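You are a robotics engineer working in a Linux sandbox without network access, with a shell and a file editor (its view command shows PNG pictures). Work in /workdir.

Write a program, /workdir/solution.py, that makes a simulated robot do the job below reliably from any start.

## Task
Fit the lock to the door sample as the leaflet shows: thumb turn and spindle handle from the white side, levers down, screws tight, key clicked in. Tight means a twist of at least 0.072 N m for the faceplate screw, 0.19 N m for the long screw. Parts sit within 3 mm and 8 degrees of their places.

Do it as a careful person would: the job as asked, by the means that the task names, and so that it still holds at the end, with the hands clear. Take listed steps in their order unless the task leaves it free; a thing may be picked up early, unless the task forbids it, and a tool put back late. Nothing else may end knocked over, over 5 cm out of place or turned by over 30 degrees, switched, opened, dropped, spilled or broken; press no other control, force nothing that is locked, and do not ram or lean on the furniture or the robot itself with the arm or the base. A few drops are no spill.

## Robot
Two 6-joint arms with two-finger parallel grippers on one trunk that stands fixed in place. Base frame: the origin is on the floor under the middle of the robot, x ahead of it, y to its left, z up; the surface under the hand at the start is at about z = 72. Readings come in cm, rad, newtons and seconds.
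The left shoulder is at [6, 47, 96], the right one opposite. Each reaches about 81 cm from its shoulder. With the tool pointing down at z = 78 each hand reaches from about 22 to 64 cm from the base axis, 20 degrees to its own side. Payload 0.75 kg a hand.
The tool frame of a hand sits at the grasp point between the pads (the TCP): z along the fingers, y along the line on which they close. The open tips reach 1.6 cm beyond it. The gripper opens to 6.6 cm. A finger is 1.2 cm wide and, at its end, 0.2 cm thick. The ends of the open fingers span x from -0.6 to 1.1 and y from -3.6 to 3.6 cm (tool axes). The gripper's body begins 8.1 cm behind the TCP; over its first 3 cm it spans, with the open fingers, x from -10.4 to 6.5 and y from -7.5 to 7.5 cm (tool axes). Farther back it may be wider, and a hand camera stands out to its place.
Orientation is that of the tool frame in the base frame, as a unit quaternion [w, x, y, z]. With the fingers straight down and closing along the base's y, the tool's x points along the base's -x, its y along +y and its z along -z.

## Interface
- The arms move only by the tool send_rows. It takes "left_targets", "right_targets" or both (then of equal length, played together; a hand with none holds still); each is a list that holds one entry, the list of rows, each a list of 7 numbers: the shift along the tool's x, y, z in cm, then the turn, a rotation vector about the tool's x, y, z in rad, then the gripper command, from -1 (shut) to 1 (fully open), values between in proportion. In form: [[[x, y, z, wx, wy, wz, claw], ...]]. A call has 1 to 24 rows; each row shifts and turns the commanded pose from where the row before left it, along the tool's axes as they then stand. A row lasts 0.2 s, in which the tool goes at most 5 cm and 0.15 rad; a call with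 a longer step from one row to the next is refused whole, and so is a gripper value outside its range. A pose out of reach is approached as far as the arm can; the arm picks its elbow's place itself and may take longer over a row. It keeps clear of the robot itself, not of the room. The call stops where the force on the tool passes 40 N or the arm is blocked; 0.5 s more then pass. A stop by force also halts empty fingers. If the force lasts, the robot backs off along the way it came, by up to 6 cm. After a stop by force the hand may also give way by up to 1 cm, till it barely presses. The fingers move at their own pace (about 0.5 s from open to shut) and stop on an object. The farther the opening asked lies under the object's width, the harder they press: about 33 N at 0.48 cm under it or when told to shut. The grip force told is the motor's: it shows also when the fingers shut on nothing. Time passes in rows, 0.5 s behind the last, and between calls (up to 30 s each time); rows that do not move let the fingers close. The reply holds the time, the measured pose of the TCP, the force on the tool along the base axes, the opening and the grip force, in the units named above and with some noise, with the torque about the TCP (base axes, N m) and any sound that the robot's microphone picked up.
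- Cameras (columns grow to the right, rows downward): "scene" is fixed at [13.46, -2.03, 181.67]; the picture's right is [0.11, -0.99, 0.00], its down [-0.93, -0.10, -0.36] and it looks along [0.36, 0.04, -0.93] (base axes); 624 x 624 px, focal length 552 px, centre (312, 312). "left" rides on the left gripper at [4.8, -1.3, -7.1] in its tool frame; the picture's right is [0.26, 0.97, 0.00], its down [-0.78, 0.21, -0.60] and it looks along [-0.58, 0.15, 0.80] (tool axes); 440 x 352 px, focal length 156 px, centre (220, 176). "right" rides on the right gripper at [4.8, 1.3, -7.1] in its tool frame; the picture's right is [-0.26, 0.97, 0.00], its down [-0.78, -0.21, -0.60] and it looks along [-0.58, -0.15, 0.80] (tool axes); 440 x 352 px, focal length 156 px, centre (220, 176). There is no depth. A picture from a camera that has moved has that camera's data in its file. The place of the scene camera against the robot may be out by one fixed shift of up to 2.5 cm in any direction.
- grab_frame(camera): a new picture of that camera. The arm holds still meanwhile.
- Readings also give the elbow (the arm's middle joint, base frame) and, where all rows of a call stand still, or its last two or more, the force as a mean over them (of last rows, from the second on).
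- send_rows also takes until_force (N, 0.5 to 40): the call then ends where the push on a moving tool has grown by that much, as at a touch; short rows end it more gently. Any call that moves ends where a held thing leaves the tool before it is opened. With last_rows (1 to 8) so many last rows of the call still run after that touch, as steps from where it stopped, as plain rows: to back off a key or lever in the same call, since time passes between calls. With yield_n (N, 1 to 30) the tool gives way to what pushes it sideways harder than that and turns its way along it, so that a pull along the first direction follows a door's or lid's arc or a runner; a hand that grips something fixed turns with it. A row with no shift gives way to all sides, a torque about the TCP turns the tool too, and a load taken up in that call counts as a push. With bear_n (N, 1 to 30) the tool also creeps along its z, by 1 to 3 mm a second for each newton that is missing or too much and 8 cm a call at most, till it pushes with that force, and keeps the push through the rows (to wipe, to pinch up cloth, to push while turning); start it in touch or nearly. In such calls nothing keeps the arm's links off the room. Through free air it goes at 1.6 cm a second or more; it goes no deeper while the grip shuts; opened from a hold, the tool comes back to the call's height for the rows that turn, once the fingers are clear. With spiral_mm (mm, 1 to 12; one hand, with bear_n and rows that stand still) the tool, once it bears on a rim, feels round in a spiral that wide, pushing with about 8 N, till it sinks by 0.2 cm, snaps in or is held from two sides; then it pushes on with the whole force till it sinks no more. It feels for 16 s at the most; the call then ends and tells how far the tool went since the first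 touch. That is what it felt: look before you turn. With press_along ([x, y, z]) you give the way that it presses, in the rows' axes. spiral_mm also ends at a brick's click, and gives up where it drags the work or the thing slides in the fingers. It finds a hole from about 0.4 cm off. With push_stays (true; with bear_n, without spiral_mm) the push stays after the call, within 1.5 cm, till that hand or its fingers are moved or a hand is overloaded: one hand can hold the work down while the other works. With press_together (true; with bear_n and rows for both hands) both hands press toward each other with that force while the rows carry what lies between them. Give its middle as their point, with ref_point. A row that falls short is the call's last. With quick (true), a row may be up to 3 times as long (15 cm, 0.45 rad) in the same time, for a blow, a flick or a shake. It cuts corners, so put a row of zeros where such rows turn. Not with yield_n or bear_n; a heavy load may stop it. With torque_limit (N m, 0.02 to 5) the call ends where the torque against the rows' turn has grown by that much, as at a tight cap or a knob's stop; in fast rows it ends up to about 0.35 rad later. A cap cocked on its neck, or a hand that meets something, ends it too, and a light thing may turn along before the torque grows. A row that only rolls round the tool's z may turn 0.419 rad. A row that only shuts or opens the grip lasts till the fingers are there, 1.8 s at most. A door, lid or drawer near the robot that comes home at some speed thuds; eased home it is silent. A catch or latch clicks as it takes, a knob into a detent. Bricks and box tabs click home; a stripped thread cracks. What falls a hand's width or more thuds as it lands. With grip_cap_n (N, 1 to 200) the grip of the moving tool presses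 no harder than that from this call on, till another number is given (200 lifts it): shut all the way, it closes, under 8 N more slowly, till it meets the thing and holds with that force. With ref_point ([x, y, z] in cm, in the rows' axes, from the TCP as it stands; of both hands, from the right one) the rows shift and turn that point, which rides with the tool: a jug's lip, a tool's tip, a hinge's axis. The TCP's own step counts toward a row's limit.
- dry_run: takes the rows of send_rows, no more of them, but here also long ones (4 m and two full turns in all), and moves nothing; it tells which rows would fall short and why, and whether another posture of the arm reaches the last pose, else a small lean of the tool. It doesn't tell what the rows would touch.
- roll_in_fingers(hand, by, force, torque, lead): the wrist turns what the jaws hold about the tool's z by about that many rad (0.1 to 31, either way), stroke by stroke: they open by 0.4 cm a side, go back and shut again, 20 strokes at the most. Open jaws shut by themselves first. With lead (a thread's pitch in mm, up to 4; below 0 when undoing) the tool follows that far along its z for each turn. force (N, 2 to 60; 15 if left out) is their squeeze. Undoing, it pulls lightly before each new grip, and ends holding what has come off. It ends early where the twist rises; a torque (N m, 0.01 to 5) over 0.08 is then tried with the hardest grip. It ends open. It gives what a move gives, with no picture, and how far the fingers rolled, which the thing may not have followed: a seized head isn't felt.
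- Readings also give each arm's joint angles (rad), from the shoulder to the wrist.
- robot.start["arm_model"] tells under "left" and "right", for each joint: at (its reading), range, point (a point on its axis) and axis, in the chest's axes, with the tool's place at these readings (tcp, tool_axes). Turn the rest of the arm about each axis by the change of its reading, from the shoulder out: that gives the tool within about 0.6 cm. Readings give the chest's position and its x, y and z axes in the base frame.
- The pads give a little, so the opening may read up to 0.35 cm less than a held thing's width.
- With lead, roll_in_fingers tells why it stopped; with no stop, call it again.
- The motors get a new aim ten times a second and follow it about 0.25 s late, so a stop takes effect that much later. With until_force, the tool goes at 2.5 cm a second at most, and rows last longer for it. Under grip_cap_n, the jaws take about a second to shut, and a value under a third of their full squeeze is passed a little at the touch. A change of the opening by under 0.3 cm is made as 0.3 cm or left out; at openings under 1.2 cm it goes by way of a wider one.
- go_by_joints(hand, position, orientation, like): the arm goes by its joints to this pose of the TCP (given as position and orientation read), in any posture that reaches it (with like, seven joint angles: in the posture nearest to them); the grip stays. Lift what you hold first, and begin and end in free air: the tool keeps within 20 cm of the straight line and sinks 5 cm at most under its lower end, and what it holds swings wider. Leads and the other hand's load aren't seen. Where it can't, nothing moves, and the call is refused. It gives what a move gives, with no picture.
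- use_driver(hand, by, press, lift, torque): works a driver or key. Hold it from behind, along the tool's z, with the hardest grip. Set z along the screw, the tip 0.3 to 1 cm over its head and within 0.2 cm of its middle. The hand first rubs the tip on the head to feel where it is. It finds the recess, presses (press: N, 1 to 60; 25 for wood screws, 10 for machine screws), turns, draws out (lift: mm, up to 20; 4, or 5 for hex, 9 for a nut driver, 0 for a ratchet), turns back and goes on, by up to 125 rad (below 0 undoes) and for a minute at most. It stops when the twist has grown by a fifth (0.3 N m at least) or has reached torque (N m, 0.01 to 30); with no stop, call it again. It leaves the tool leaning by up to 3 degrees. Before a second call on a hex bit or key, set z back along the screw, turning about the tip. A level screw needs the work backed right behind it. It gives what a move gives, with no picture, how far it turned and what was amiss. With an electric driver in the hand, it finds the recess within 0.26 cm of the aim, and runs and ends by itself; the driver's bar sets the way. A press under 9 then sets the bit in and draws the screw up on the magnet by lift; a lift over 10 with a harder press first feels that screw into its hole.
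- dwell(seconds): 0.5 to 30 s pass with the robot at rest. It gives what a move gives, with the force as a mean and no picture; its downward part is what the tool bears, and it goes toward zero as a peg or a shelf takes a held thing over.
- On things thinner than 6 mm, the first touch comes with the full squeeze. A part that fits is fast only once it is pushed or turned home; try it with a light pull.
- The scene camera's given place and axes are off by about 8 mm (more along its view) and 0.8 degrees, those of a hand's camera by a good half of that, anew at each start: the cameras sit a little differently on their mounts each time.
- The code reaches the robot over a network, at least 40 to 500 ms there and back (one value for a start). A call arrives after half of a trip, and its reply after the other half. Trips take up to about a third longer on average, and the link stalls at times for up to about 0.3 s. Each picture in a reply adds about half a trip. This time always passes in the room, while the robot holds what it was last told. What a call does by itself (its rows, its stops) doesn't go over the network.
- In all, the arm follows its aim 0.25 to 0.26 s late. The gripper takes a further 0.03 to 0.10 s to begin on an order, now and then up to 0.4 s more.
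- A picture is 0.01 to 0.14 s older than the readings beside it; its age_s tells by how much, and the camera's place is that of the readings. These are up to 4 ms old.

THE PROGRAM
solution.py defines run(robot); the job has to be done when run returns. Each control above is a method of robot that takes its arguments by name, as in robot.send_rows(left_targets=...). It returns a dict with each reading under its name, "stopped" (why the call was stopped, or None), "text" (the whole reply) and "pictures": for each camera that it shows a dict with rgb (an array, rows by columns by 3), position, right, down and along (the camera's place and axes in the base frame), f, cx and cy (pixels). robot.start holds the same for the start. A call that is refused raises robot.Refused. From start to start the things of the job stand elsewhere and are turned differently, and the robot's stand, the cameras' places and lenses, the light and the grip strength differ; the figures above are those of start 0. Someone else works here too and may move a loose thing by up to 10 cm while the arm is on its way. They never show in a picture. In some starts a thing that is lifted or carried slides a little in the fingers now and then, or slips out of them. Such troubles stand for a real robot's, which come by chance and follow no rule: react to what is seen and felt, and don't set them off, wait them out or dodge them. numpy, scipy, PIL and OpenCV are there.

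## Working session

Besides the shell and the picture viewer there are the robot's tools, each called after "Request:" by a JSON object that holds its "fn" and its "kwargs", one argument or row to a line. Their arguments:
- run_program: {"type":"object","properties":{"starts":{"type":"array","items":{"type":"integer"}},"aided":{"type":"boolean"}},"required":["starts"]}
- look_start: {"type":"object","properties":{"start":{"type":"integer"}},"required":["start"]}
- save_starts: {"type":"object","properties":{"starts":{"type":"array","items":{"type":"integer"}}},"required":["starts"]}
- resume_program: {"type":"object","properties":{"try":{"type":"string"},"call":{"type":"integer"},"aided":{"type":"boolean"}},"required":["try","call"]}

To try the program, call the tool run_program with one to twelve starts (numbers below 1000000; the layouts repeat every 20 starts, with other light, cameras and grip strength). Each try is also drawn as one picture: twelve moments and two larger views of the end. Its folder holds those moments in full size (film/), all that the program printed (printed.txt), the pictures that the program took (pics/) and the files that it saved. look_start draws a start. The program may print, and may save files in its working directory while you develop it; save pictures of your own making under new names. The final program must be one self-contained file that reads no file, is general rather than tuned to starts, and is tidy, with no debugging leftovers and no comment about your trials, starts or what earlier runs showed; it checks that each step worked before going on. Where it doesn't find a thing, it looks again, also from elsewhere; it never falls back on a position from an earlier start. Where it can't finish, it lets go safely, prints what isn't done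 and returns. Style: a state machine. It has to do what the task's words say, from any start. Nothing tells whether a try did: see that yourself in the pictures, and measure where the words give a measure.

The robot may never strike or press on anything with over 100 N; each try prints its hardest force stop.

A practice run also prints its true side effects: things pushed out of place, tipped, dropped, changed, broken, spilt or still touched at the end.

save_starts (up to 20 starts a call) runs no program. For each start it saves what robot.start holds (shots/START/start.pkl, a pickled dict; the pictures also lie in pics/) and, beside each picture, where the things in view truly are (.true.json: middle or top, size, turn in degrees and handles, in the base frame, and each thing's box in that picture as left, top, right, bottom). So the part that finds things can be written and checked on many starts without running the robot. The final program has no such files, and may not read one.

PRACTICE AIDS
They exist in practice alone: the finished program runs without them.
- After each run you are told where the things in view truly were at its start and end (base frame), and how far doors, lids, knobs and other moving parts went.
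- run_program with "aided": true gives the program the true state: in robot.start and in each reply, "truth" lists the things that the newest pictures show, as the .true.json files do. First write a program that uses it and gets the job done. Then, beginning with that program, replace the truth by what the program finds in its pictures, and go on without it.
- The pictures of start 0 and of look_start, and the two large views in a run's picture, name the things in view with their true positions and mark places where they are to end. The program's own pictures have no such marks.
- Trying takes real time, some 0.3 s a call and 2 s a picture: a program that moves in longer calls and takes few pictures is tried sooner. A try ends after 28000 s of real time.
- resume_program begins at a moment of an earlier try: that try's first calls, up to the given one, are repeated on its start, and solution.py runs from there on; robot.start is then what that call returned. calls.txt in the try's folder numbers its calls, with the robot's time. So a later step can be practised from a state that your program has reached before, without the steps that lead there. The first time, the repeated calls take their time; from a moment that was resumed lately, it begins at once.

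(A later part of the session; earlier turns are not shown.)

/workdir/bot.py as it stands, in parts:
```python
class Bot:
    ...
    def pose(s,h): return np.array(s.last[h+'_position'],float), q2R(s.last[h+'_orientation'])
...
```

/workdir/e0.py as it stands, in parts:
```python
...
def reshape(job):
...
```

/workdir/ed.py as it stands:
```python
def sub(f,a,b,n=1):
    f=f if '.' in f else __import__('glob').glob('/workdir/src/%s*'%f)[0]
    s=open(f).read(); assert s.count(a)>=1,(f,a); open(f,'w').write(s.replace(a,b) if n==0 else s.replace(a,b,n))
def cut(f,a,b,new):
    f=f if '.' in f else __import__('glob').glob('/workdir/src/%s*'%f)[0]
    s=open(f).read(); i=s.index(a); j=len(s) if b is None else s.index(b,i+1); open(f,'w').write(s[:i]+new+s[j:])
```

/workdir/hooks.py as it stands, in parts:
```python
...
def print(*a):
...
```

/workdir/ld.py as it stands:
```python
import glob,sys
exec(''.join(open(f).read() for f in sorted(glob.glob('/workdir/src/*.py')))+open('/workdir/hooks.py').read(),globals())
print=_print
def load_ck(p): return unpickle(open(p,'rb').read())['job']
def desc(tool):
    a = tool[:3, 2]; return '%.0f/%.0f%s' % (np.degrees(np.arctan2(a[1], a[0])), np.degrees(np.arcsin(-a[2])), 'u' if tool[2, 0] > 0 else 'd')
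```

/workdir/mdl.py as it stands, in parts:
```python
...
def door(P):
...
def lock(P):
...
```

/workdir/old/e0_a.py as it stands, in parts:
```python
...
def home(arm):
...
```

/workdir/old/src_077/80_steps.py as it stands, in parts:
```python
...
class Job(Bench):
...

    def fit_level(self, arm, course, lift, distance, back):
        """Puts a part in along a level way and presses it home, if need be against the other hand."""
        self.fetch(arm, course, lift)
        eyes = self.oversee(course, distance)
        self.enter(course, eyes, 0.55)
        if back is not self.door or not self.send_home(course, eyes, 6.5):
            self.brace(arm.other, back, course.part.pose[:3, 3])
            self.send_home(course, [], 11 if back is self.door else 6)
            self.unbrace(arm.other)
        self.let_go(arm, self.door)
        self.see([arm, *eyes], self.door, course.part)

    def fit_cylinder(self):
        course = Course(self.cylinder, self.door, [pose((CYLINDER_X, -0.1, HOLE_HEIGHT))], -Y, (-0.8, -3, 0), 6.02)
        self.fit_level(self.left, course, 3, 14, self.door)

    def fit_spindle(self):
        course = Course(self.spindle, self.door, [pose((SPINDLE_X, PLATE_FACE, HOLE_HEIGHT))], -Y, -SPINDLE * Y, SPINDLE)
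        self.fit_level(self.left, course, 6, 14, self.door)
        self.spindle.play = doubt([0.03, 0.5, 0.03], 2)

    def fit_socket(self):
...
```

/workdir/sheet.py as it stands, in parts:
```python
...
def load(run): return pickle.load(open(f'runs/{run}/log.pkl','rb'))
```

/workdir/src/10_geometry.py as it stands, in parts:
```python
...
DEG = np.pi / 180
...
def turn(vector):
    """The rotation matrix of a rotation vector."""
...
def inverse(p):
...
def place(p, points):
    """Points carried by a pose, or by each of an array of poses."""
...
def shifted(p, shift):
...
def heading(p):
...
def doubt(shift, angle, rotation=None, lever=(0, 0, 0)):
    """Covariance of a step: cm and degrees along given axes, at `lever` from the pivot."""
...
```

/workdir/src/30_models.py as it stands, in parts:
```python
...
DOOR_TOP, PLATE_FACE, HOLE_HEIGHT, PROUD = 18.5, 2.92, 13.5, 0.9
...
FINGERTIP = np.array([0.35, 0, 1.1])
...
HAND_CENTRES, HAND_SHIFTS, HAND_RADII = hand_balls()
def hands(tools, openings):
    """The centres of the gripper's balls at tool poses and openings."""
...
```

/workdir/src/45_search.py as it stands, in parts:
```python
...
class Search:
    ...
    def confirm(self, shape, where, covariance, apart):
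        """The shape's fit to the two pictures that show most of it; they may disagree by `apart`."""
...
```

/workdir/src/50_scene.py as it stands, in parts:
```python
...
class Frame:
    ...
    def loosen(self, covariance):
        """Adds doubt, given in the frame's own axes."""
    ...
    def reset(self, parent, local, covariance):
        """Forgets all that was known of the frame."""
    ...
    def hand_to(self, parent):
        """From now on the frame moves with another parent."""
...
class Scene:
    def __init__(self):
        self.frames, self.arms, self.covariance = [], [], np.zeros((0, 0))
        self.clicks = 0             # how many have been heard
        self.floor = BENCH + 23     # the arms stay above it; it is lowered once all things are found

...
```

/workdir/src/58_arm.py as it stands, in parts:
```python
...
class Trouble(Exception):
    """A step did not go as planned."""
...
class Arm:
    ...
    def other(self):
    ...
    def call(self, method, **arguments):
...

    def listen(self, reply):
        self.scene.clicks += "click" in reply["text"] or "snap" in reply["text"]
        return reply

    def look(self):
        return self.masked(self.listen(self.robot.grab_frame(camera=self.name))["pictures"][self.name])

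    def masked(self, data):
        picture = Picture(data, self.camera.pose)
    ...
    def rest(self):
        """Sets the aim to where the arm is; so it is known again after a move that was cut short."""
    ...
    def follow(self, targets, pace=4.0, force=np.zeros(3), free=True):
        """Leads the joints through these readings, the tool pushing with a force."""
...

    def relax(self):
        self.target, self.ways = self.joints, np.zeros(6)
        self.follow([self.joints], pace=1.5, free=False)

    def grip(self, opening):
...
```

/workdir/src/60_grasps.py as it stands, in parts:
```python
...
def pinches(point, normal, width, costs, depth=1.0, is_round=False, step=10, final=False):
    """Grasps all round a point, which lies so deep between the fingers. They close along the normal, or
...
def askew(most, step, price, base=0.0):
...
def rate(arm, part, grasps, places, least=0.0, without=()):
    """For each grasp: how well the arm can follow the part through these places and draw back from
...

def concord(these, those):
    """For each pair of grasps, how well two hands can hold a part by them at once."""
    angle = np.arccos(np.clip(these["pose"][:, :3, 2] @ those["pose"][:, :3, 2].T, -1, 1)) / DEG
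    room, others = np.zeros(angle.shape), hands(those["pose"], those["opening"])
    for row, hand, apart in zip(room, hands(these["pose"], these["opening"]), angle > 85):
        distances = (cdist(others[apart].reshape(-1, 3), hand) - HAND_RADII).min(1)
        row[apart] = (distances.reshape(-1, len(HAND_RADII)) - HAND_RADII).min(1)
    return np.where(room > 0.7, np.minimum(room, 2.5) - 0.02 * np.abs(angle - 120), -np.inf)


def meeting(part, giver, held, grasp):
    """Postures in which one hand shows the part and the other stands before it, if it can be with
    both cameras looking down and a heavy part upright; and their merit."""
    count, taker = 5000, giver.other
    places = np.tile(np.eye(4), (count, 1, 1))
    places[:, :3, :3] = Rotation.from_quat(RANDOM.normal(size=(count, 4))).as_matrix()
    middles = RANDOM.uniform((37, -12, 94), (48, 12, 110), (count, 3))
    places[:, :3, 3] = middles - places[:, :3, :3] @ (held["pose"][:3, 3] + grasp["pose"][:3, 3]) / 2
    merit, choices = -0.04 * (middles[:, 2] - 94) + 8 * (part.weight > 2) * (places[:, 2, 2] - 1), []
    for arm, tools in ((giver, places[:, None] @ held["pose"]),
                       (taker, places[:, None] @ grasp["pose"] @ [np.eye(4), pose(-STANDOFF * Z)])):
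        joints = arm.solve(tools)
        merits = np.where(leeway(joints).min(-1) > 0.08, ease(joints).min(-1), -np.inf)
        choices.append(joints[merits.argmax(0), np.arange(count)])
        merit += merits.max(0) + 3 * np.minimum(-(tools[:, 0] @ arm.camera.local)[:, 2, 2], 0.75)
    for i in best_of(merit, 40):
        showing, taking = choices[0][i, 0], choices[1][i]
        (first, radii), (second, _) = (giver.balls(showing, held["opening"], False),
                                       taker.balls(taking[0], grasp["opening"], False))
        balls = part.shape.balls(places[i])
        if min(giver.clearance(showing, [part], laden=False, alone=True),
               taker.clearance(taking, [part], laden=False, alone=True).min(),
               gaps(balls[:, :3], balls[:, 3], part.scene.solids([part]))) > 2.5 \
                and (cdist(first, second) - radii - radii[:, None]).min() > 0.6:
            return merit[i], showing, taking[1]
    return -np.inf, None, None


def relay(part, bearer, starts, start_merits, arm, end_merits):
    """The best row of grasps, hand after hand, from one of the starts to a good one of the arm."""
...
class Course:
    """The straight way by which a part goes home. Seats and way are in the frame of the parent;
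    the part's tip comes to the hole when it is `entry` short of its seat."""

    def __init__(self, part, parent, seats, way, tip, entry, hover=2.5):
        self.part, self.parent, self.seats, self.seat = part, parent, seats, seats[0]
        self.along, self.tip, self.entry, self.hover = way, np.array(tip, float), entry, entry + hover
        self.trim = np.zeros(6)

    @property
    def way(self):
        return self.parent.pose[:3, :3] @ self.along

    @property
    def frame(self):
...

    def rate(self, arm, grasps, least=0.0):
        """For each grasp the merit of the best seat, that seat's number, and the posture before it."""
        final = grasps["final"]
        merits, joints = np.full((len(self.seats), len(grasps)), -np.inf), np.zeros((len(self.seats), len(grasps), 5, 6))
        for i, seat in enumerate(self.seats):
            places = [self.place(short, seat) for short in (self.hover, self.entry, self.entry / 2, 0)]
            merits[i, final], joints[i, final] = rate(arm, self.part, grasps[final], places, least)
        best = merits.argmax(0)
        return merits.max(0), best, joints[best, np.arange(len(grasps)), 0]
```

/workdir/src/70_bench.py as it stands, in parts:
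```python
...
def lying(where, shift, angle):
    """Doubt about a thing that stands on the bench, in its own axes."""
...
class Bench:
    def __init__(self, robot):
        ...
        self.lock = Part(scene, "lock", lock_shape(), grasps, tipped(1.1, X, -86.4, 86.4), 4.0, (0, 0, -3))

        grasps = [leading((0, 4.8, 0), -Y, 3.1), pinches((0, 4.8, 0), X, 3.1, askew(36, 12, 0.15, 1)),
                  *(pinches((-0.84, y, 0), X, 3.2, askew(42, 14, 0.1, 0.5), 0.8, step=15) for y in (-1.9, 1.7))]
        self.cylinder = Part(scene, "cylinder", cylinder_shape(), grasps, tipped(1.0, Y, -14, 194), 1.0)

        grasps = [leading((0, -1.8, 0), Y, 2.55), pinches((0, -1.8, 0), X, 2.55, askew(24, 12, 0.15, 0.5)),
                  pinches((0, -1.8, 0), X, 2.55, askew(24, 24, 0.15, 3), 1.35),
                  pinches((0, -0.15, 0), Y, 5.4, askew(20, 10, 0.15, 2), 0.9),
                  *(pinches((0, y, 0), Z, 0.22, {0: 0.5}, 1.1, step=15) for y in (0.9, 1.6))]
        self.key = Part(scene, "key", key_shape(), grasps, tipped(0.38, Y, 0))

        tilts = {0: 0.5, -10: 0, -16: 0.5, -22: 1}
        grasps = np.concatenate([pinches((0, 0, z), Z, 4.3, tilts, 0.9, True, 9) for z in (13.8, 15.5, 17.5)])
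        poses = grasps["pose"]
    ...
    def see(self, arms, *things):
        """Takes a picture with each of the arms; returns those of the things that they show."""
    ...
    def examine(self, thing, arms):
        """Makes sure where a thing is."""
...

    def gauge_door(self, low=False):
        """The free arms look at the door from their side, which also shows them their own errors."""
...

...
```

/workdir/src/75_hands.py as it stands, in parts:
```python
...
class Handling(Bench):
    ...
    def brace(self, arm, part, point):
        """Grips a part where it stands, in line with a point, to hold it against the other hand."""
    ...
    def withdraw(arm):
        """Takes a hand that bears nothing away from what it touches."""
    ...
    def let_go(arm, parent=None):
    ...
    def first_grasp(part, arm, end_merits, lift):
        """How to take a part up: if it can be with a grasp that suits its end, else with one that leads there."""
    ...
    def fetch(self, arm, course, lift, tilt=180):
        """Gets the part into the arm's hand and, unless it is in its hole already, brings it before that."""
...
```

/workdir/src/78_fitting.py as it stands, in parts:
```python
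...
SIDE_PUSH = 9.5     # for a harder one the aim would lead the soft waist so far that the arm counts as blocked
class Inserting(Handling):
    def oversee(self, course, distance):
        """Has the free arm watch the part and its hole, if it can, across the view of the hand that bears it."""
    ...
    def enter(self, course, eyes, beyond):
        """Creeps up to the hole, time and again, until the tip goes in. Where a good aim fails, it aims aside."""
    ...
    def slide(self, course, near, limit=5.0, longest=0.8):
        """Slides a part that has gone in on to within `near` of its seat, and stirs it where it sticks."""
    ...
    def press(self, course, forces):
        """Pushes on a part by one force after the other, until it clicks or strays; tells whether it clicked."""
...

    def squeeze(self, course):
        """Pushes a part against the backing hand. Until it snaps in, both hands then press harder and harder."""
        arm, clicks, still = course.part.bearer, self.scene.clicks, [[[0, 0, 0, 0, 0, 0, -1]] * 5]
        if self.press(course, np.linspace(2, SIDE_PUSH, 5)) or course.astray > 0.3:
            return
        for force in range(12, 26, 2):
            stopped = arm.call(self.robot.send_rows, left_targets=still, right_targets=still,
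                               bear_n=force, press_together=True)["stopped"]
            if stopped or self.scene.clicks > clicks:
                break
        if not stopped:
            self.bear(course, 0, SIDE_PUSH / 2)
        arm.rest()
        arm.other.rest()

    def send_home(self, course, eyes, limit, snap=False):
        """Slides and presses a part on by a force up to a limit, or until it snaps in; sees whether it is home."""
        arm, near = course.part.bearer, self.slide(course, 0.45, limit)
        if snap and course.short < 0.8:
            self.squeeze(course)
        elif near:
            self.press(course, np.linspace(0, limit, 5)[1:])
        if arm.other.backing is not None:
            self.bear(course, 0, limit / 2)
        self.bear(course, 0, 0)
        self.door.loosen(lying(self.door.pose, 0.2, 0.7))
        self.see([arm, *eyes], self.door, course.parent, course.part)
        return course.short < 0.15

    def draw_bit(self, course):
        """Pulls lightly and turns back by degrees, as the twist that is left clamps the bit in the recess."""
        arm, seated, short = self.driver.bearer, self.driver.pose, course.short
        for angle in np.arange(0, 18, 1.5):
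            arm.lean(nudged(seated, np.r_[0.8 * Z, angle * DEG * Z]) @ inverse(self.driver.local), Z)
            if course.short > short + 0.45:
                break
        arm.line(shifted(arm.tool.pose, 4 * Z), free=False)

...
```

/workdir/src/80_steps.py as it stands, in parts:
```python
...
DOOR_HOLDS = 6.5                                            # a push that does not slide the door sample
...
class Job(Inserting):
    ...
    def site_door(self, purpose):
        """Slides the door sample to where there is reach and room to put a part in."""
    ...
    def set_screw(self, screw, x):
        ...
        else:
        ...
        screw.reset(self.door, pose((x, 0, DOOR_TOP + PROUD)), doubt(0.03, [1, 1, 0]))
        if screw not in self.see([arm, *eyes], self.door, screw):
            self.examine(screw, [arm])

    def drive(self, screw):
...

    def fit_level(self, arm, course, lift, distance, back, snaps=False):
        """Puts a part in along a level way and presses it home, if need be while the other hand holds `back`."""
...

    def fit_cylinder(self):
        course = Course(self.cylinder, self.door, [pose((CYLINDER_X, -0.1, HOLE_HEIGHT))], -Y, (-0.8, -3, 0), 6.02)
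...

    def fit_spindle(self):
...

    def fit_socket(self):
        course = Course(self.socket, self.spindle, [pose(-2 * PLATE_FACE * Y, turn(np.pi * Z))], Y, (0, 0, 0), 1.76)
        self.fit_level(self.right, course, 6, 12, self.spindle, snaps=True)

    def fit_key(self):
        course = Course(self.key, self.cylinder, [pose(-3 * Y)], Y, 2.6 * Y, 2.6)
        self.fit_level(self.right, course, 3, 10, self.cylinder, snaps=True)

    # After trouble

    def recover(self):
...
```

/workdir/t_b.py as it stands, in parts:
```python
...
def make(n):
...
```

View /workdir/v/b.png

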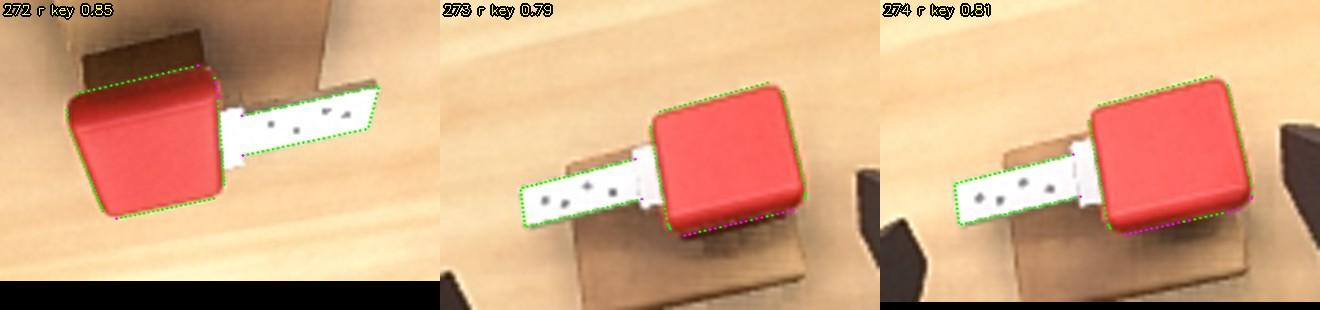

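View /workdir/v/a.png

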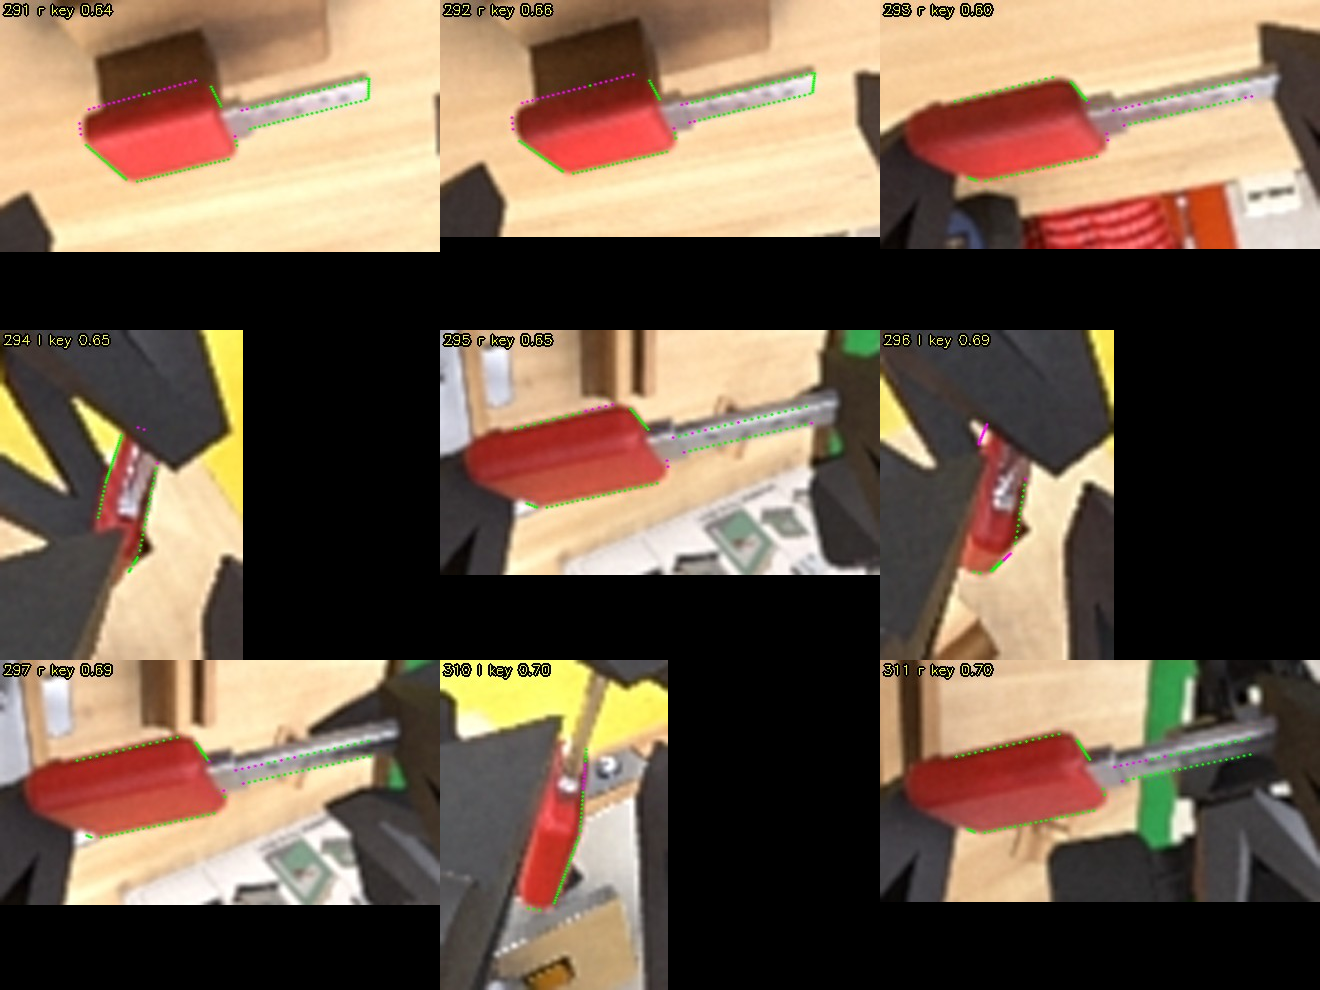

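```bash
cd /workdir && cat t_a.py t_b.py lay.py | cut -c1-330; cat src/55_kinematics.py
```

```text
from t_b import *
for n in range(20):
    b=make(n); z=np.zeros((1,3)); out=[n,b.door_place[:2].round(),*b.moves[:]]; b.moves.clear(); d=b.door
    def fl(arm,c,lift,*a,**k):
        m=c.rate(arm,c.part.grasps)[0]; 
        try: h=b.first_grasp(c.part,arm,m,lift)[0].name[0]
        except Trouble: h='NONE'
        out.append('%s %.1f/%d %s'%(c.part.name[:3],m.max(),np.isfinite(m).sum(),h))
        if c.part in b.rests: b.rests[c.part][0].hand_to(None)
        c.part.reset(d,inverse(d.pose)@c.place(0),doubt(0,0))
    b.fit_level=fl; b.rests[b.lock][0].hand_to(None); b.lock.reset(d,pose(DOOR_TOP*Z),doubt(0,0)); b.fit_cylinder()
    b.site_door(b.spindle); out+=b.moves; b.moves.clear()
    b.fit_spindle(); b.site_door(b.socket); out+=b.moves; b.fit_socket(); b.fit_key(); print(*out)
from ld import *
from lay import LAY
class R:
    def __init__(s,n): s.start=pickle.load(open('shots/%d/start.pkl'%n,'rb'))
NAMES = {'door': 'door sample', 'lock': 'mortise lock', 'cylinder': 'lock cylinder', 'key': 'door key', 'driver': 'electric cross screwdriver', 'stand': 'screw stand', 'spindle': 'spindle handle', 'socket': 'socket handle','leaflet':'leaflet'}
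import ld; Scene.sight=ld._sight
def desc(where,g):
    a=(where@g)[:3,2]; return '%4.0f/%2.0f%s'%(np.degrees(np.arctan2(a[1],a[0])),np.degrees(np.arcsin(-a[2])),'u' if (where@g)[2,0]>0 else 'd')
def make(n):
    b=Job(R(n)); DEV['truth']=T=dict(LAY[n]); T.setdefault('cylinder rest',dict(yaw=T['lock cylinder']['yaw']+67))
    b.scene.floor=BENCH
    for a,nm in NAMES.items():
        if nm in T: b.note(getattr(b,a),true_pose(nm),.3,2)
    b.moves=[]
    def sd(shift): b.door.local=shifted(b.door.local,shift); b.moves.append(shift[:2])
    b.shift_door=sd; b.site_door(b.lock); return b
if __name__=='__main__':
  for n in range(20):
    t0=time.time(); b=make(n); z=np.zeros((1,3)); out=[n,b.door_place[:2].round(),b.moves[:],b.site_costs(z,False)]; b.moves.clear()
    for p in (b.lock,b.cylinder): b.rests[p][0].hand_to(None); p.known=False
    b.site_door(True); print(*out,b.moves,b.site_costs(z,True),round(time.time()-t0,1))
import json,glob,numpy as np
LAY=[]
for s in range(20):
    T={}
    for f in glob.glob('/workdir/shots/%d/pics/*.true.json'%s):
        d=json.load(open(f)); d=d['things'] if isinstance(d,dict) and 'things' in d else d
        for t in d: T[t['name']]=t
    for f in glob.glob('/workdir/runs/06[89]_start%d/log.pkl'%(s+20)): T.update(__import__('pickle').load(open(f,'rb'))[-1]['truth'])
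    LAY.append(T)
if __name__=='__main__':
    for s,T in enumerate(LAY):
        def f(n,o=90):
            t=T.get(n); return '%3.0f %3.0f %4.0f'%(t['centre'][0],t['centre'][1],(t['yaw']+o+180)%360-180) if t else ' '*12
        print('%2d'%s,' | '.join([f('door sample')[:7],f('mortise lock'),f('lock cylinder'),f('cylinder rest')[7:],f('spindle handle',0),f('socket handle',0),f('door key'),f('screw stand'),f('electric cross screwdriver'),f('leaflet')]))


# ----------------------------------------------------------------------------
# Kinematics of one arm, for whole arrays of postures at once.
# ----------------------------------------------------------------------------

UPPER_ARM, FOREARM, HAND = np.array([6.0, 0.0, 30.0]), 30.0, 19.98
TOOL_AXES = np.array([[0, 0, 1.0], [0, 1, 0], [-1, 0, 0]])
LOWEST = np.array([-2.9, -1.6, 0.36, -2.95, -1.74, -2.95])
HIGHEST = np.array([2.9, 1.15, 2.75, 2.95, 1.9, 2.95])


def spin(axis, angles):
    """Rotations about one of the three axes."""
    result = np.zeros(np.shape(angles) + (3, 3))
    i, j = (axis + 1) % 3, (axis + 2) % 3
    result[..., axis, axis] = 1
    result[..., i, i] = result[..., j, j] = np.cos(angles)
    result[..., j, i] = np.sin(angles)
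    result[..., i, j] = -result[..., j, i]
    return result


def chain(sense, joints):
    """Tool pose against the shoulder, and each joint's axis and pivot. The left arm's sense is -1."""
    waist, shoulder, elbow, roll, pitch, twist = np.moveaxis(np.asarray(joints, float), -1, 0)
    base = spin(2, sense * waist)
    upper = base @ spin(1, shoulder)
    fore = upper @ spin(1, elbow - np.pi / 2) @ spin(0, sense * roll)
    hand = fore @ spin(1, pitch) @ spin(0, sense * twist)
    bend = upper @ UPPER_ARM
    wrist = bend + FOREARM * fore[..., 0]
    tool = np.zeros(base.shape[:-2] + (4, 4))
    tool[..., :3, :3], tool[..., :3, 3], tool[..., 3, 3] = hand @ TOOL_AXES, wrist + HAND * hand[..., 0], 1
    pivots = np.stack([0 * bend, 0 * bend, bend, wrist, wrist, wrist], -2)
    return tool, np.stack([sense * base[..., 2], base[..., 1], base[..., 1],
                           sense * fore[..., 0], fore[..., 1], sense * hand[..., 0]], -2), pivots


def jacobian(sense, joints):
    tool, directions, pivots = chain(sense, joints)
    return np.vstack([np.cross(directions, tool[:3, 3] - pivots).T, directions.T])


def postures(sense, tool):
    """The two sets of joint angles, wrist bent either way, for tool poses; NaN where out of reach."""
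    x, y, z = np.moveaxis(tool[..., :3, 3] - HAND * tool[..., :3, 2], -1, 0)
    upper, lean = np.linalg.norm(UPPER_ARM), np.arctan2(UPPER_ARM[0], UPPER_ARM[2])
    cosine = (x * x + y * y + z * z - upper ** 2 - FOREARM ** 2) / (2 * upper * FOREARM)
    bend = np.arccos(np.where(np.abs(cosine) <= 1, cosine, np.nan))
    rise = np.arctan2(z, np.hypot(x, y)) + np.arctan2(FOREARM * np.sin(bend), upper + FOREARM * np.cos(bend))
    waist, shoulder, elbow = np.arctan2(y, x), np.pi / 2 - lean - rise, bend + lean
    wrist = np.swapaxes(spin(2, waist) @ spin(1, shoulder + elbow - np.pi / 2), -1, -2) @ tool[..., :3, :3] @ TOOL_AXES.T
    return np.array([np.stack([sense * waist, shoulder, elbow,
                               sense * np.arctan2(way * wrist[..., 1, 0], -way * wrist[..., 2, 0]),
                               way * np.arccos(np.clip(wrist[..., 0, 0], -1, 1)),
                               sense * np.arctan2(way * wrist[..., 0, 1], way * wrist[..., 0, 2])], -1)
                     for way in (1, -1)])


def leeway(joints):
    """How far the joints are from their nearest limit; below zero beyond it or out of reach."""
    return np.nan_to_num(np.minimum(joints - LOWEST, HIGHEST - joints).min(-1), nan=-1.0)


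def ease(joints):
    """A merit for postures that are far from the limits, the straight wrist and a twisted forearm."""
    return (8 * np.minimum(leeway(joints), 0.35) + 4 * np.minimum(np.abs(joints[..., 4]), 0.4)
            - 0.15 * np.abs(joints[..., 3]) - 0.1 * np.abs(joints[..., 5]))


def gaps(centres, radii, solids):
    """The least gap between sets of balls and the solids."""
    sets = centres.reshape(-1, *centres.shape[-2:]).astype(np.float32)
    result = np.full(len(sets), np.inf)
    if solids:
        frames = np.array([solid[0] for solid in solids], np.float32)
        halves = np.array([solid[1] for solid in solids], np.float32).T[..., None]
        across = frames[:, :3, :3].transpose(2, 0, 1)
        middles = (across * frames[:, :3, 3]).sum(2, keepdims=True)
        count = 1500 // sets.shape[1] + 1
        for first in range(0, len(sets), count):
            batch = sets[first:first + count]
            beyond = np.abs(across @ batch.reshape(-1, 3).T - middles) - halves
            distance = np.sqrt((np.maximum(beyond, 0) ** 2).sum(0)) + np.minimum(beyond.max(0), 0)
            result[first:first + count] = (distance.min(0).reshape(batch.shape[:2]) - radii).min(1)
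    return result.reshape(centres.shape[:-2])
```

```bash
cd /workdir && cat > t_k.py <<'E'
from t_b import *
for n in range(20):
    b=make(n); d=b.door
    def fl(arm,c,lift,*a,**k):
        if c.part in b.rests: b.rests[c.part][0].hand_to(None)
        c.part.reset(d,inverse(d.pose)@c.place(0),doubt(0,0))
    b.fit_level=fl; b.rests[b.lock][0].hand_to(None); b.lock.reset(d,pose(DOOR_TOP*Z),doubt(0,0)); b.fit_cylinder()
    b.site_door(b.spindle); b.fit_spindle(); b.site_door(b.socket); b.fit_socket()
    k=b.key; out=['%2d'%n,k.pose[:2,3].round(),'%4.0f'%np.degrees(heading(k.pose))]
    for yaw in (0,10,20,30):
      out.append('| y%d'%yaw)
      for sk in (0,12,24,30):
        G=np.concatenate([pinches((0,-1.6,0),turn(Z*s*yaw*DEG)@X,2.55+.025*yaw,{-sk:0,sk:0},dp) for s in (-1,1) for dp in (1.0,)])
        m,j=rate(b.right,k,G,[shifted(k.pose,3*Z),k.pose]); i=m.argmax()
        out.append('%4.1f'%m[i] if np.isfinite(m[i]) else '   -')
    out.append('| blade')
    for sk in (0,12,24,32,40):
        G=pinches((0,1.2,0),X,.88,{-sk:0,sk:0},1.0)
        m,j=rate(b.right,k,G,[shifted(k.pose,3*Z),k.pose]); i=m.argmax()
        out.append('%4.1f'%m[i] if np.isfinite(m[i]) else '   -')
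    print(*out)
E
python3 t_k.py; grep -h 'took r key w5' runs/0[6-9]*/full.txt | wc -l;  grep -l 'took r key w5' runs/0[5-9]*/full.txt
```

```text
 0 [ 68. -18.]   -8 | y0    -    -  3.0  2.6 | y10    -  2.2  3.1  2.5 | y20    -  3.4  3.1  2.7 | y30  1.7  3.5  3.0  3.1 | blade    -    -  3.0  3.0  3.0
 1 [ 51. -25.]   -3 | y0  5.8  5.7  5.2  4.6 | y10  5.9  5.7  5.0  4.6 | y20  5.9  5.7  5.1  5.0 | y30  5.9  5.7  5.4  5.4 | blade  5.9  5.8  5.3  5.3  5.3
 2 [ 64. -19.]    7 | y0    -    -  3.4  3.3 | y10    -  2.4  3.3  3.1 | y20    -  3.4  3.6  3.1 | y30    -  3.7  3.5  3.6 | blade    -    -  3.8  4.1  3.9
 3 [ 60. -18.]  -17 | y0  4.5  5.1  5.2  5.2 | y10  5.0  5.2  5.2  5.1 | y20  5.2  5.1  5.1  4.8 | y30  5.4  5.1  5.1  4.5 | blade  4.1  4.8  4.9  4.9  4.9
 4 [ 67. -18.]    3 | y0    -    -  2.8  2.8 | y10    -    -  3.1  2.7 | y20    -    -  3.2  3.1 | y30    -  3.1  3.7  3.3 | blade    -    -  2.9  3.4  3.3
 5 [ 67. -17.]   -3 | y0    -    -    -    - | y10    -    -    -    - | y20    -    -    -    - | y30    -    -    -    - | blade    -    -    -    -    -
 6 [ 54. -10.]   27 | y0    -  4.0  4.4  4.2 | y10    -  4.3  4.4  4.0 | y20  3.5  4.5  4.3  4.1 | y30  3.9  4.8  4.7  3.5 | blade    -  4.0  4.8  4.9  4.7
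 7 [ 62. -29.]   -1 | y0    -  4.7  4.9  4.6 | y10  2.4  4.9  5.0  4.8 | y20  4.3  5.2  5.2  5.0 | y30  4.9  5.3  5.4  5.0 | blade  2.0  4.6  5.2  5.2  5.2
 8 [ 55. -19.]   10 | y0  4.5  5.3  5.2  5.0 | y10  4.8  5.5  5.3  5.2 | y20  5.2  5.6  5.5  5.3 | y30  5.5  5.6  5.5  5.2 | blade  4.3  5.2  5.5  5.5  5.5
 9 [ 59. -15.]  -29 | y0  4.9  5.0  4.9  4.9 | y10  5.1  5.1  4.9  4.9 | y20  5.3  5.2  4.9  4.8 | y30  5.4  5.0  4.5  4.5 | blade  4.4  4.7  4.5  4.5  3.0
10 [ 53. -18.]   -9 | y0  4.7  5.7  5.2  4.7 | y10  4.8  5.7  5.0  4.5 | y20  4.8  5.7  4.9  4.4 | y30  4.7  5.7  4.9  4.8 | blade  4.9  5.7  5.6  5.5  5.6
11 [ 68. -18.]   -3 | y0    -    -  2.8  2.8 | y10    -    -  3.1  2.6 | y20    -    -  3.2  2.4 | y30    -  2.3  3.1  3.3 | blade    -    -  2.7  3.3  3.1
12 [ 55. -20.]   37 | y0  4.4  5.3  5.2  4.8 | y10  4.7  5.4  5.2  5.0 | y20  5.0  5.6  4.9  4.3 | y30  5.4  5.6  4.7  3.4 | blade  4.5  5.5  5.6  5.5  5.4
13 [ 70. -20.]    4 | y0    -    -    -    - | y10    -    -    -  1.9 | y20    -    -    -  2.1 | y30    -    -  2.5  2.0 | blade    -    -    -    -  2.6
14 [ 66. -13.]   36 | y0    -    -    -    - | y10    -    -    -    - | y20    -    -    -  2.8 | y30    -    -  3.0  2.8 | blade    -    -    -    -  3.1
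15 [ 63. -15.]  -39 | y0    -    -  3.3  3.4 | y10    -  3.2  3.5  3.3 | y20    -  3.3  3.5  3.2 | y30    -  3.3  3.3  2.5 | blade    -  2.4  3.6  3.6  3.2
16 [ 60. -19.]   16 | y0    -  3.9  4.3  4.1 | y10    -  4.2  4.3  3.9 | y20  3.1  4.4  4.3  4.0 | y30  3.7  4.6  4.6  4.2 | blade    -  3.9  4.8  4.9  4.6
17 [ 66. -16.]    6 | y0    -    -  2.8  2.9 | y10    -    -  3.2  3.2 | y20    -  3.1  3.3  3.0 | y30    -  3.5  3.7  3.2 | blade    -    -    -  3.3  3.3
18 [ 58. -18.]   -9 | y0  4.5  5.2  4.9  4.5 | y10  5.0  5.4  5.1  5.0 | y20  5.3  5.4  5.3  5.2 | y30  5.5  5.3  5.3  4.6 | blade  4.3  5.0  5.0  5.2  5.1
19 [ 53. -16.]   30 | y0  4.2  5.2  5.1  4.6 | y10  4.3  5.2  5.0  4.6 | y20  4.6  5.4  5.2  5.1 | y30  4.9  5.5  5.4  5.5 | blade  4.2  5.2  5.6  5.5  5.4
5
runs/078_start94/full.txt
runs/081_start100/full.txt
runs/081_start102/full.txt
runs/089_start111/full.txt
runs/089_start117/full.txt
```

```bash
cd /workdir && cat > t_k2.py <<'E'
from ld import *
def g(G):
    p=G['pose']; return 'at %s z %s y %s w%.2f'%(place(p,FINGERTIP).round(2),p[:3,2].round(2),p[:3,1].round(2),G['width'])
def room(a,oa,b,ob): return (cdist(hands(a['pose'],oa),hands(b['pose'],ob))-HAND_RADII-HAND_RADII[:,None]).min()
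for r in sys.argv[1:]:
    job=load_ck('runs/%s/ck_KEY.pkl'%r); k=job.key
    class R: start=pickle.load(open('shots/0/start.pkl','rb'))
    import ld; Scene.sight=lambda *a:None; k.grasps=Job(R).key.grasps
    c=Course(k, job.cylinder, [pose(-3 * Y)], Y, 2.6 * Y, 2.6); m=c.rate(job.right,k.grasps)[0]
    try: hand,_,G,q=job.first_grasp(k,job.right,m,3)
    except Trouble: print(r,'NONE'); continue
    print(r,g(G),'tip in hand',place(inverse(G['pose']),2.6*Y).round(2),'back',place(inverse(G['pose']),-2.9*Y).round(2),q.round(2))
    row=relay(k,job.right,np.array([G]),np.zeros(1),job.right,m)
    for a,b in zip(row,row[1:]): print('     ',g(b),'room open %.2f closed %.2f mixed %.2f %.2f'%(room(a,a['opening'],b,b['opening']),room(a,a['width'],b,b['width']),room(a,a['width'],b,b['opening']),room(a,a['opening'],b,b['width'])))
E
python3 t_k2.py 089_start113 089_start117 089_start111 081_start100 081_start102 078_start94 089_start119
```

```text
089_start113 at [ 0.13 -0.12 -0.15] z [ 0.63  0.17 -0.75] y [ 0.11 -0.98 -0.13] w5.40 tip in hand [ 0.35 -2.71  1.38] back [0.35 2.71 0.42] [ 0.42  0.98  1.13 -0.2   0.35 -2.69]
      at [0.  0.9 0. ] z [-1.  0.  0.] y [0. 0. 1.] w0.22 room open 1.57 closed 0.86 mixed 1.03 1.41
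      at [ 0.   -1.72 -0.06] z [ 0.    0.82 -0.57] y [1. 0. 0.] w2.55 room open 1.54 closed 1.22 mixed 1.25 1.52
089_start117 at [ 0.13 -0.15 -0.15] z [ 0.64  0.   -0.77] y [-0. -1. -0.] w5.40 tip in hand [ 0.35 -2.75  0.9 ] back [0.35 2.75 0.9 ] [ 0.57  0.94  1.18 -0.65  0.47 -2.17]
      at [0.  1.6 0. ] z [-0.87 -0.5   0.  ] y [-0. -0. -1.] w0.22 room open 0.70 closed -0.04 mixed 0.25 0.40
      at [ 0.   -1.72 -0.06] z [ 0.    0.82 -0.57] y [1. 0. 0.] w2.55 room open 2.67 closed 2.28 mixed 2.48 2.45
089_start111 at [ 0.15 -0.15 -0.13] z [ 0.77  0.   -0.64] y [0. 1. 0.] w5.40 tip in hand [0.35 2.75 0.9 ] back [ 0.35 -2.75  0.9 ] [ 0.6   0.97  1.23 -1.24  0.5   1.67]
      at [0.  0.9 0. ] z [-0.71 -0.71  0.  ] y [-0. -0. -1.] w0.22 room open 0.73 closed 0.11 mixed 0.46 0.45
      at [ 0.   -1.72 -0.06] z [ 0.    0.82 -0.57] y [1. 0. 0.] w2.55 room open 2.27 closed 1.82 mixed 2.10 2.00
081_start100 at [ 0.15 -0.15 -0.13] z [ 0.77  0.   -0.64] y [0. 1. 0.] w5.40 tip in hand [0.35 2.75 0.9 ] back [ 0.35 -2.75  0.9 ] [ 0.61  1.    1.16 -1.16  0.56  1.63]
      at [0.  0.9 0. ] z [-0.71 -0.71  0.  ] y [-0. -0. -1.] w0.22 room open 0.73 closed 0.11 mixed 0.46 0.45
      at [ 0.   -1.72 -0.06] z [ 0.    0.82 -0.57] y [1. 0. 0.] w2.55 room open 2.27 closed 1.82 mixed 2.10 2.00
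081_start102 at [ 0.13 -0.15 -0.15] z [ 0.64  0.   -0.77] y [-0. -1. -0.] w5.40 tip in hand [ 0.35 -2.75  0.9 ] back [0.35 2.75 0.9 ] [ 0.55  0.84  1.4  -0.84  0.36 -1.98]
      at [0.  1.6 0. ] z [-0.87 -0.5   0.  ] y [-0. -0. -1.] w0.22 room open 0.70 closed -0.04 mixed 0.25 0.40
      at [ 0.   -1.72 -0.06] z [ 0.    0.82 -0.57] y [1. 0. 0.] w2.55 room open 2.67 closed 2.28 mixed 2.48 2.45
078_start94 at [ 0.13 -0.15 -0.15] z [ 0.64  0.   -0.77] y [0. 1. 0.] w5.40 tip in hand [0.35 2.75 0.9 ] back [ 0.35 -2.75  0.9 ] [ 0.46  0.97  1.12  0.38  0.39 -0.46]
      at [0.  0.9 0. ] z [-0.71 -0.71  0.  ] y [-0. -0. -1.] w0.22 room open 0.74 closed 0.09 mixed 0.39 0.44
      at [ 0.   -1.72 -0.06] z [ 0.    0.82 -0.57] y [1. 0. 0.] w2.55 room open 2.27 closed 1.82 mixed 2.10 2.00
089_start119 at [ 0.   -1.78 -0.1 ] z [ 0.    0.17 -0.98] y [-1. -0. -0.] w2.55 tip in hand [-3.98  0.    1.76] back [1.43 0.   0.81] [ 0.48  1.01  0.84  0.15  1.36 -1.64]
      at [0.  1.6 0. ] z [ 0.87 -0.5   0.  ] y [-0. -0. -1.] w0.22 room open 2.53 closed 2.40 mixed 2.37 2.61
      at [ 0.   -1.72 -0.06] z [ 0.    0.82 -0.57] y [1. 0. 0.] w2.55 room open 2.84 closed 2.39 mixed 2.69 2.51
```

```bash
cd /workdir && cp -r src old/src_089 && python3 - <<'E'
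from ed import *
cut('60','def concord','def meeting','''def concord(these, those):
    """For each pair of grasps, how well two hands can be at a part by them at once, both shut and open."""
    angle = np.arccos(np.clip(these["pose"][:, :3, 2] @ those["pose"][:, :3, 2].T, -1, 1)) / DEG
    room = np.where(angle > 85, 2.5, 0)
    for jaws in ("width", "opening"):
        others = hands(those["pose"], those[jaws])
        for row, hand in zip(room, hands(these["pose"], these[jaws])):
            apart = row > 0.5
            distances = (cdist(others[apart].reshape(-1, 3), hand) - HAND_RADII).min(1)
            row[apart] = np.minimum((distances.reshape(-1, len(HAND_RADII)) - HAND_RADII).min(1), row[apart])
    return np.where(room > 0.5, room + 2 * np.minimum(room, 1) - 0.02 * np.abs(angle - 120), -np.inf)


''')
sub('60','''the part's tip comes to the hole when it is `entry` short of its seat."""

    def __init__(self, part, parent, seats, way, tip, entry, hover=2.5):
        self.part, self.parent, self.seats, self.seat = part, parent, seats, seats[0]
''','''the part's tip comes to the hole when it is `entry` short of its seat."""

    def __init__(self, part, parent, seats, way, tip, entry, hover=2.5, snaps=False):
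        self.part, self.parent, self.seats, self.seat, self.snaps = part, parent, seats, seats[0], snaps
''')
sub('60','''    def rate(self, arm, grasps''','''    def is_home(self, near):
        """Whether the part has snapped in, if it is one that does, or else lies so near to its seat."""
        return self.part.scene.snapped and self.short < 0.8 if self.snaps else self.short < near

    def rate(self, arm, grasps''')
sub('70','''                  pinches((0, -0.15, 0), Y, 5.4, askew(20, 10, 0.15, 2), 0.9),
''','''                  pinches((0, -0.15, 0), Y, 5.4, {0: 2}, 0.6), pinches((0, -0.15, 0), Y, 5.4, {-9: 3.5, 9: 3.5}, 0.2),
''')
sub('50','''        self.clicks = 0             # how many have been heard
''','''        self.clicks = 0             # how many clicks and snaps have been heard
        self.snapped = False        # whether a snap has been heard, and no pop since
''')
cut('58','    def listen','    def look','''    def listen(self, reply):
        for sound in re.findall(r"\\b(click|snap|pop)", reply["text"]):
            self.scene.clicks += sound != "pop"
            if sound != "click":
                self.scene.snapped = sound == "snap"
        return reply

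''')
sub('58','''    def relax(self):
        self.target, self.ways = self.joints, np.zeros(6)
        self.follow([self.joints], pace=1.5, free=False)
''','''    def relax(self, force=np.zeros(3)):
        """Leaves the tool where it is, pushing with no more than a force."""
        self.target, self.ways = self.joints, np.zeros(6)
        self.follow([self.joints], pace=1.5, force=force, free=False)
''')
cut('78','    def squeeze','    def draw_bit','''    def squeeze(self, course):
        """Pushes a part against the backing hand. Until it snaps in, both hands then press harder and harder."""
        arm, still = course.part.bearer, [[[0, 0, 0, 0, 0, 0, -1]] * 5]
        self.press(course, np.linspace(2, SIDE_PUSH, 5))
        for force in range(12, 26, 2):
            if self.scene.snapped or course.astray > 0.025 * force:
                return
            if arm.call(self.robot.send_rows, left_targets=still, right_targets=still,
                        bear_n=force, press_together=True)["stopped"]:
                arm.other.rest()
                arm.rest()
                return

    @staticmethod
    def ease_off(course):
        """Takes the push off, hand by hand. The joints are led nowhere, lest they pull the part out again."""
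        arm = course.part.bearer
        if arm.other.backing is None:
            arm.relax()
        else:
            arm.other.relax(-SIDE_PUSH / 2 * course.way)
            arm.rest()
            arm.other.rest()

    def send_home(self, course, eyes, limit):
        """Slides and presses a part on by a force up to a limit, or squeezes it in; sees whether it is home."""
        arm, near = course.part.bearer, self.slide(course, 0.45, limit)
        if course.snaps and arm.other.backing is not None and course.short < 0.8:
            self.squeeze(course)
        elif near:
            self.press(course, np.linspace(0, limit, 5)[1:])
        self.ease_off(course)
        self.door.loosen(lying(self.door.pose, 0.2, 0.7))
        self.see([arm, *eyes], self.door, course.parent, course.part)
        return course.is_home(0.15)

''')
cut('80','    def fit_level','    def fit_cylinder','''    def fit_level(self, arm, course, lift, distance, back):
        """Puts a part in along a level way and presses it home, if need be while the other hand holds `back`."""
        part = course.part
        self.fetch(arm, course, lift)
        self.scene.snapped &= course.engaged
        eyes = self.oversee(course, distance)
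        self.enter(course, eyes, 0.55)
        if back is self.spindle or not self.send_home(course, eyes, DOOR_HOLDS):
            self.brace(arm.other, back, part.pose[:3, 3])
            self.send_home(course, [], 11 if back is self.door else 6)
            self.withdraw(arm.other)
        if not course.is_home(0.25):
            raise Trouble(f"the {part.name} does not go home")
        self.let_go(arm, self.door)
        self.door.loosen(lying(self.door.pose, 0.2, 0.7))
        part.reset(self.door, inverse(self.door.pose) @ course.place(0.05), doubt([0.04, 0.2, 0.04], 1.5))
        self.confirm(part, [arm, *eyes])
        if not course.is_home(0.3):
            raise Trouble(f"the {part.name} has not stayed home")

''')
cut('80','    def fit_socket','    # After trouble','''    def fit_socket(self):
        seat = pose(-2 * PLATE_FACE * Y, turn(np.pi * Z))
        course = Course(self.socket, self.spindle, [seat], Y, (0, 0, 0), 1.76, snaps=True)
        self.fit_level(self.right, course, 6, 12, self.spindle)

    def fit_key(self):
        course = Course(self.key, self.cylinder, [pose(-3 * Y)], Y, 2.6 * Y, 2.6, snaps=True)
        self.fit_level(self.right, course, 3, 10, self.cylinder)

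''')
sub('80','''        if screw not in self.see([arm, *eyes], self.door, screw):
            self.examine(screw, [arm])
''','''        self.confirm(screw, [arm, *eyes])
''')
sub('70','''    def gauge_door(''','''    def confirm(self, part, arms):
        """Makes sure that a part is on the door, from where the arms are or else by a close look of the first."""
        if part not in self.see(arms, self.door, part):
            self.examine(part, arms[:1])

    def gauge_door(''')
E
head -30 src/10_geometry.py; sed -n '/== LOCK/,/== SET_NEAR/p' runs/089_start119/full.txt | cut -c1-330
```

```text
"""Fits a mortise lock to a door sample with two arms.

The hand cameras fit edge models of the things, from which one Kalman filter learns both where the
things are and how far the arms' readings are off. A state machine, at the end of the file, goes
through the steps of the leaflet; each step checks its result, and trouble leads to a new attempt.
"""
from contextlib import contextmanager, suppress
from enum import Enum
from functools import cached_property

import cv2
import numpy as np
from scipy.sparse.csgraph import dijkstra
from scipy.spatial.distance import cdist
from scipy.spatial.transform import Rotation
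from scipy.special import erfcx

# ----------------------------------------------------------------------------
# Geometry. Lengths are in cm, poses are 4 x 4 matrices.
# ----------------------------------------------------------------------------

X, Y, Z = np.eye(3)
DEG = np.pi / 180
BENCH = 72.0
RANDOM = np.random.default_rng(0)


def unit(v):
    v = np.asarray(v, float)
    return v / np.maximum(np.linalg.norm(v, axis=-1, keepdims=True), 1e-9)
== LOCK  call 129  t=263.6  cpu 37
 took l lock w3.55 -121/70d q[ 0.3  1.   0.7  0.3  1.5 -1.9]
  [147] stopped in row 3 (left hand): the force on the tool passed its limit at 40 N (the readings are from after the stop); the commanded pose is now the measured one
 TROUBLE c148 stopped in row 3 (left hand): the force on the tool passed its limit at 40 N (the readings are from after the stop); the commanded pose is now the measured one < send follow travel fetch fit_lock
Could not put the lock into its mortise: stopped in row 3 (left hand): the force on the tool passed its limit at 40 N (the readings are from after the stop); the commanded pose is now the measured one
 regain True
 enter [ 0.01  0.07 -0.45] [0.08 0.05 0.5 ] -90/69d
 slide 6.44@0(0,0) 6.30@1(-0,-0) 6.11@2(0,-1) 5.91@2(1,-1) 5.68@2(1,-1) 5.36@2(1,-1) 4.91@2(1,-1) 4.34@2(1,-1) 3.65@2(-0,0) 2.77@2(-0,0) 1.65@1(0,-0) 0.72@1(1,-0) 0.13@1(1,-0)
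 stirred 0.15 -> [ 0.11 -0.04 -0.11]
 lock at [0.03 0.05 0.04 | 0.2 -0.2 -0.2]
== SET_NEAR  call 190  t=378.0  cpu 56
```

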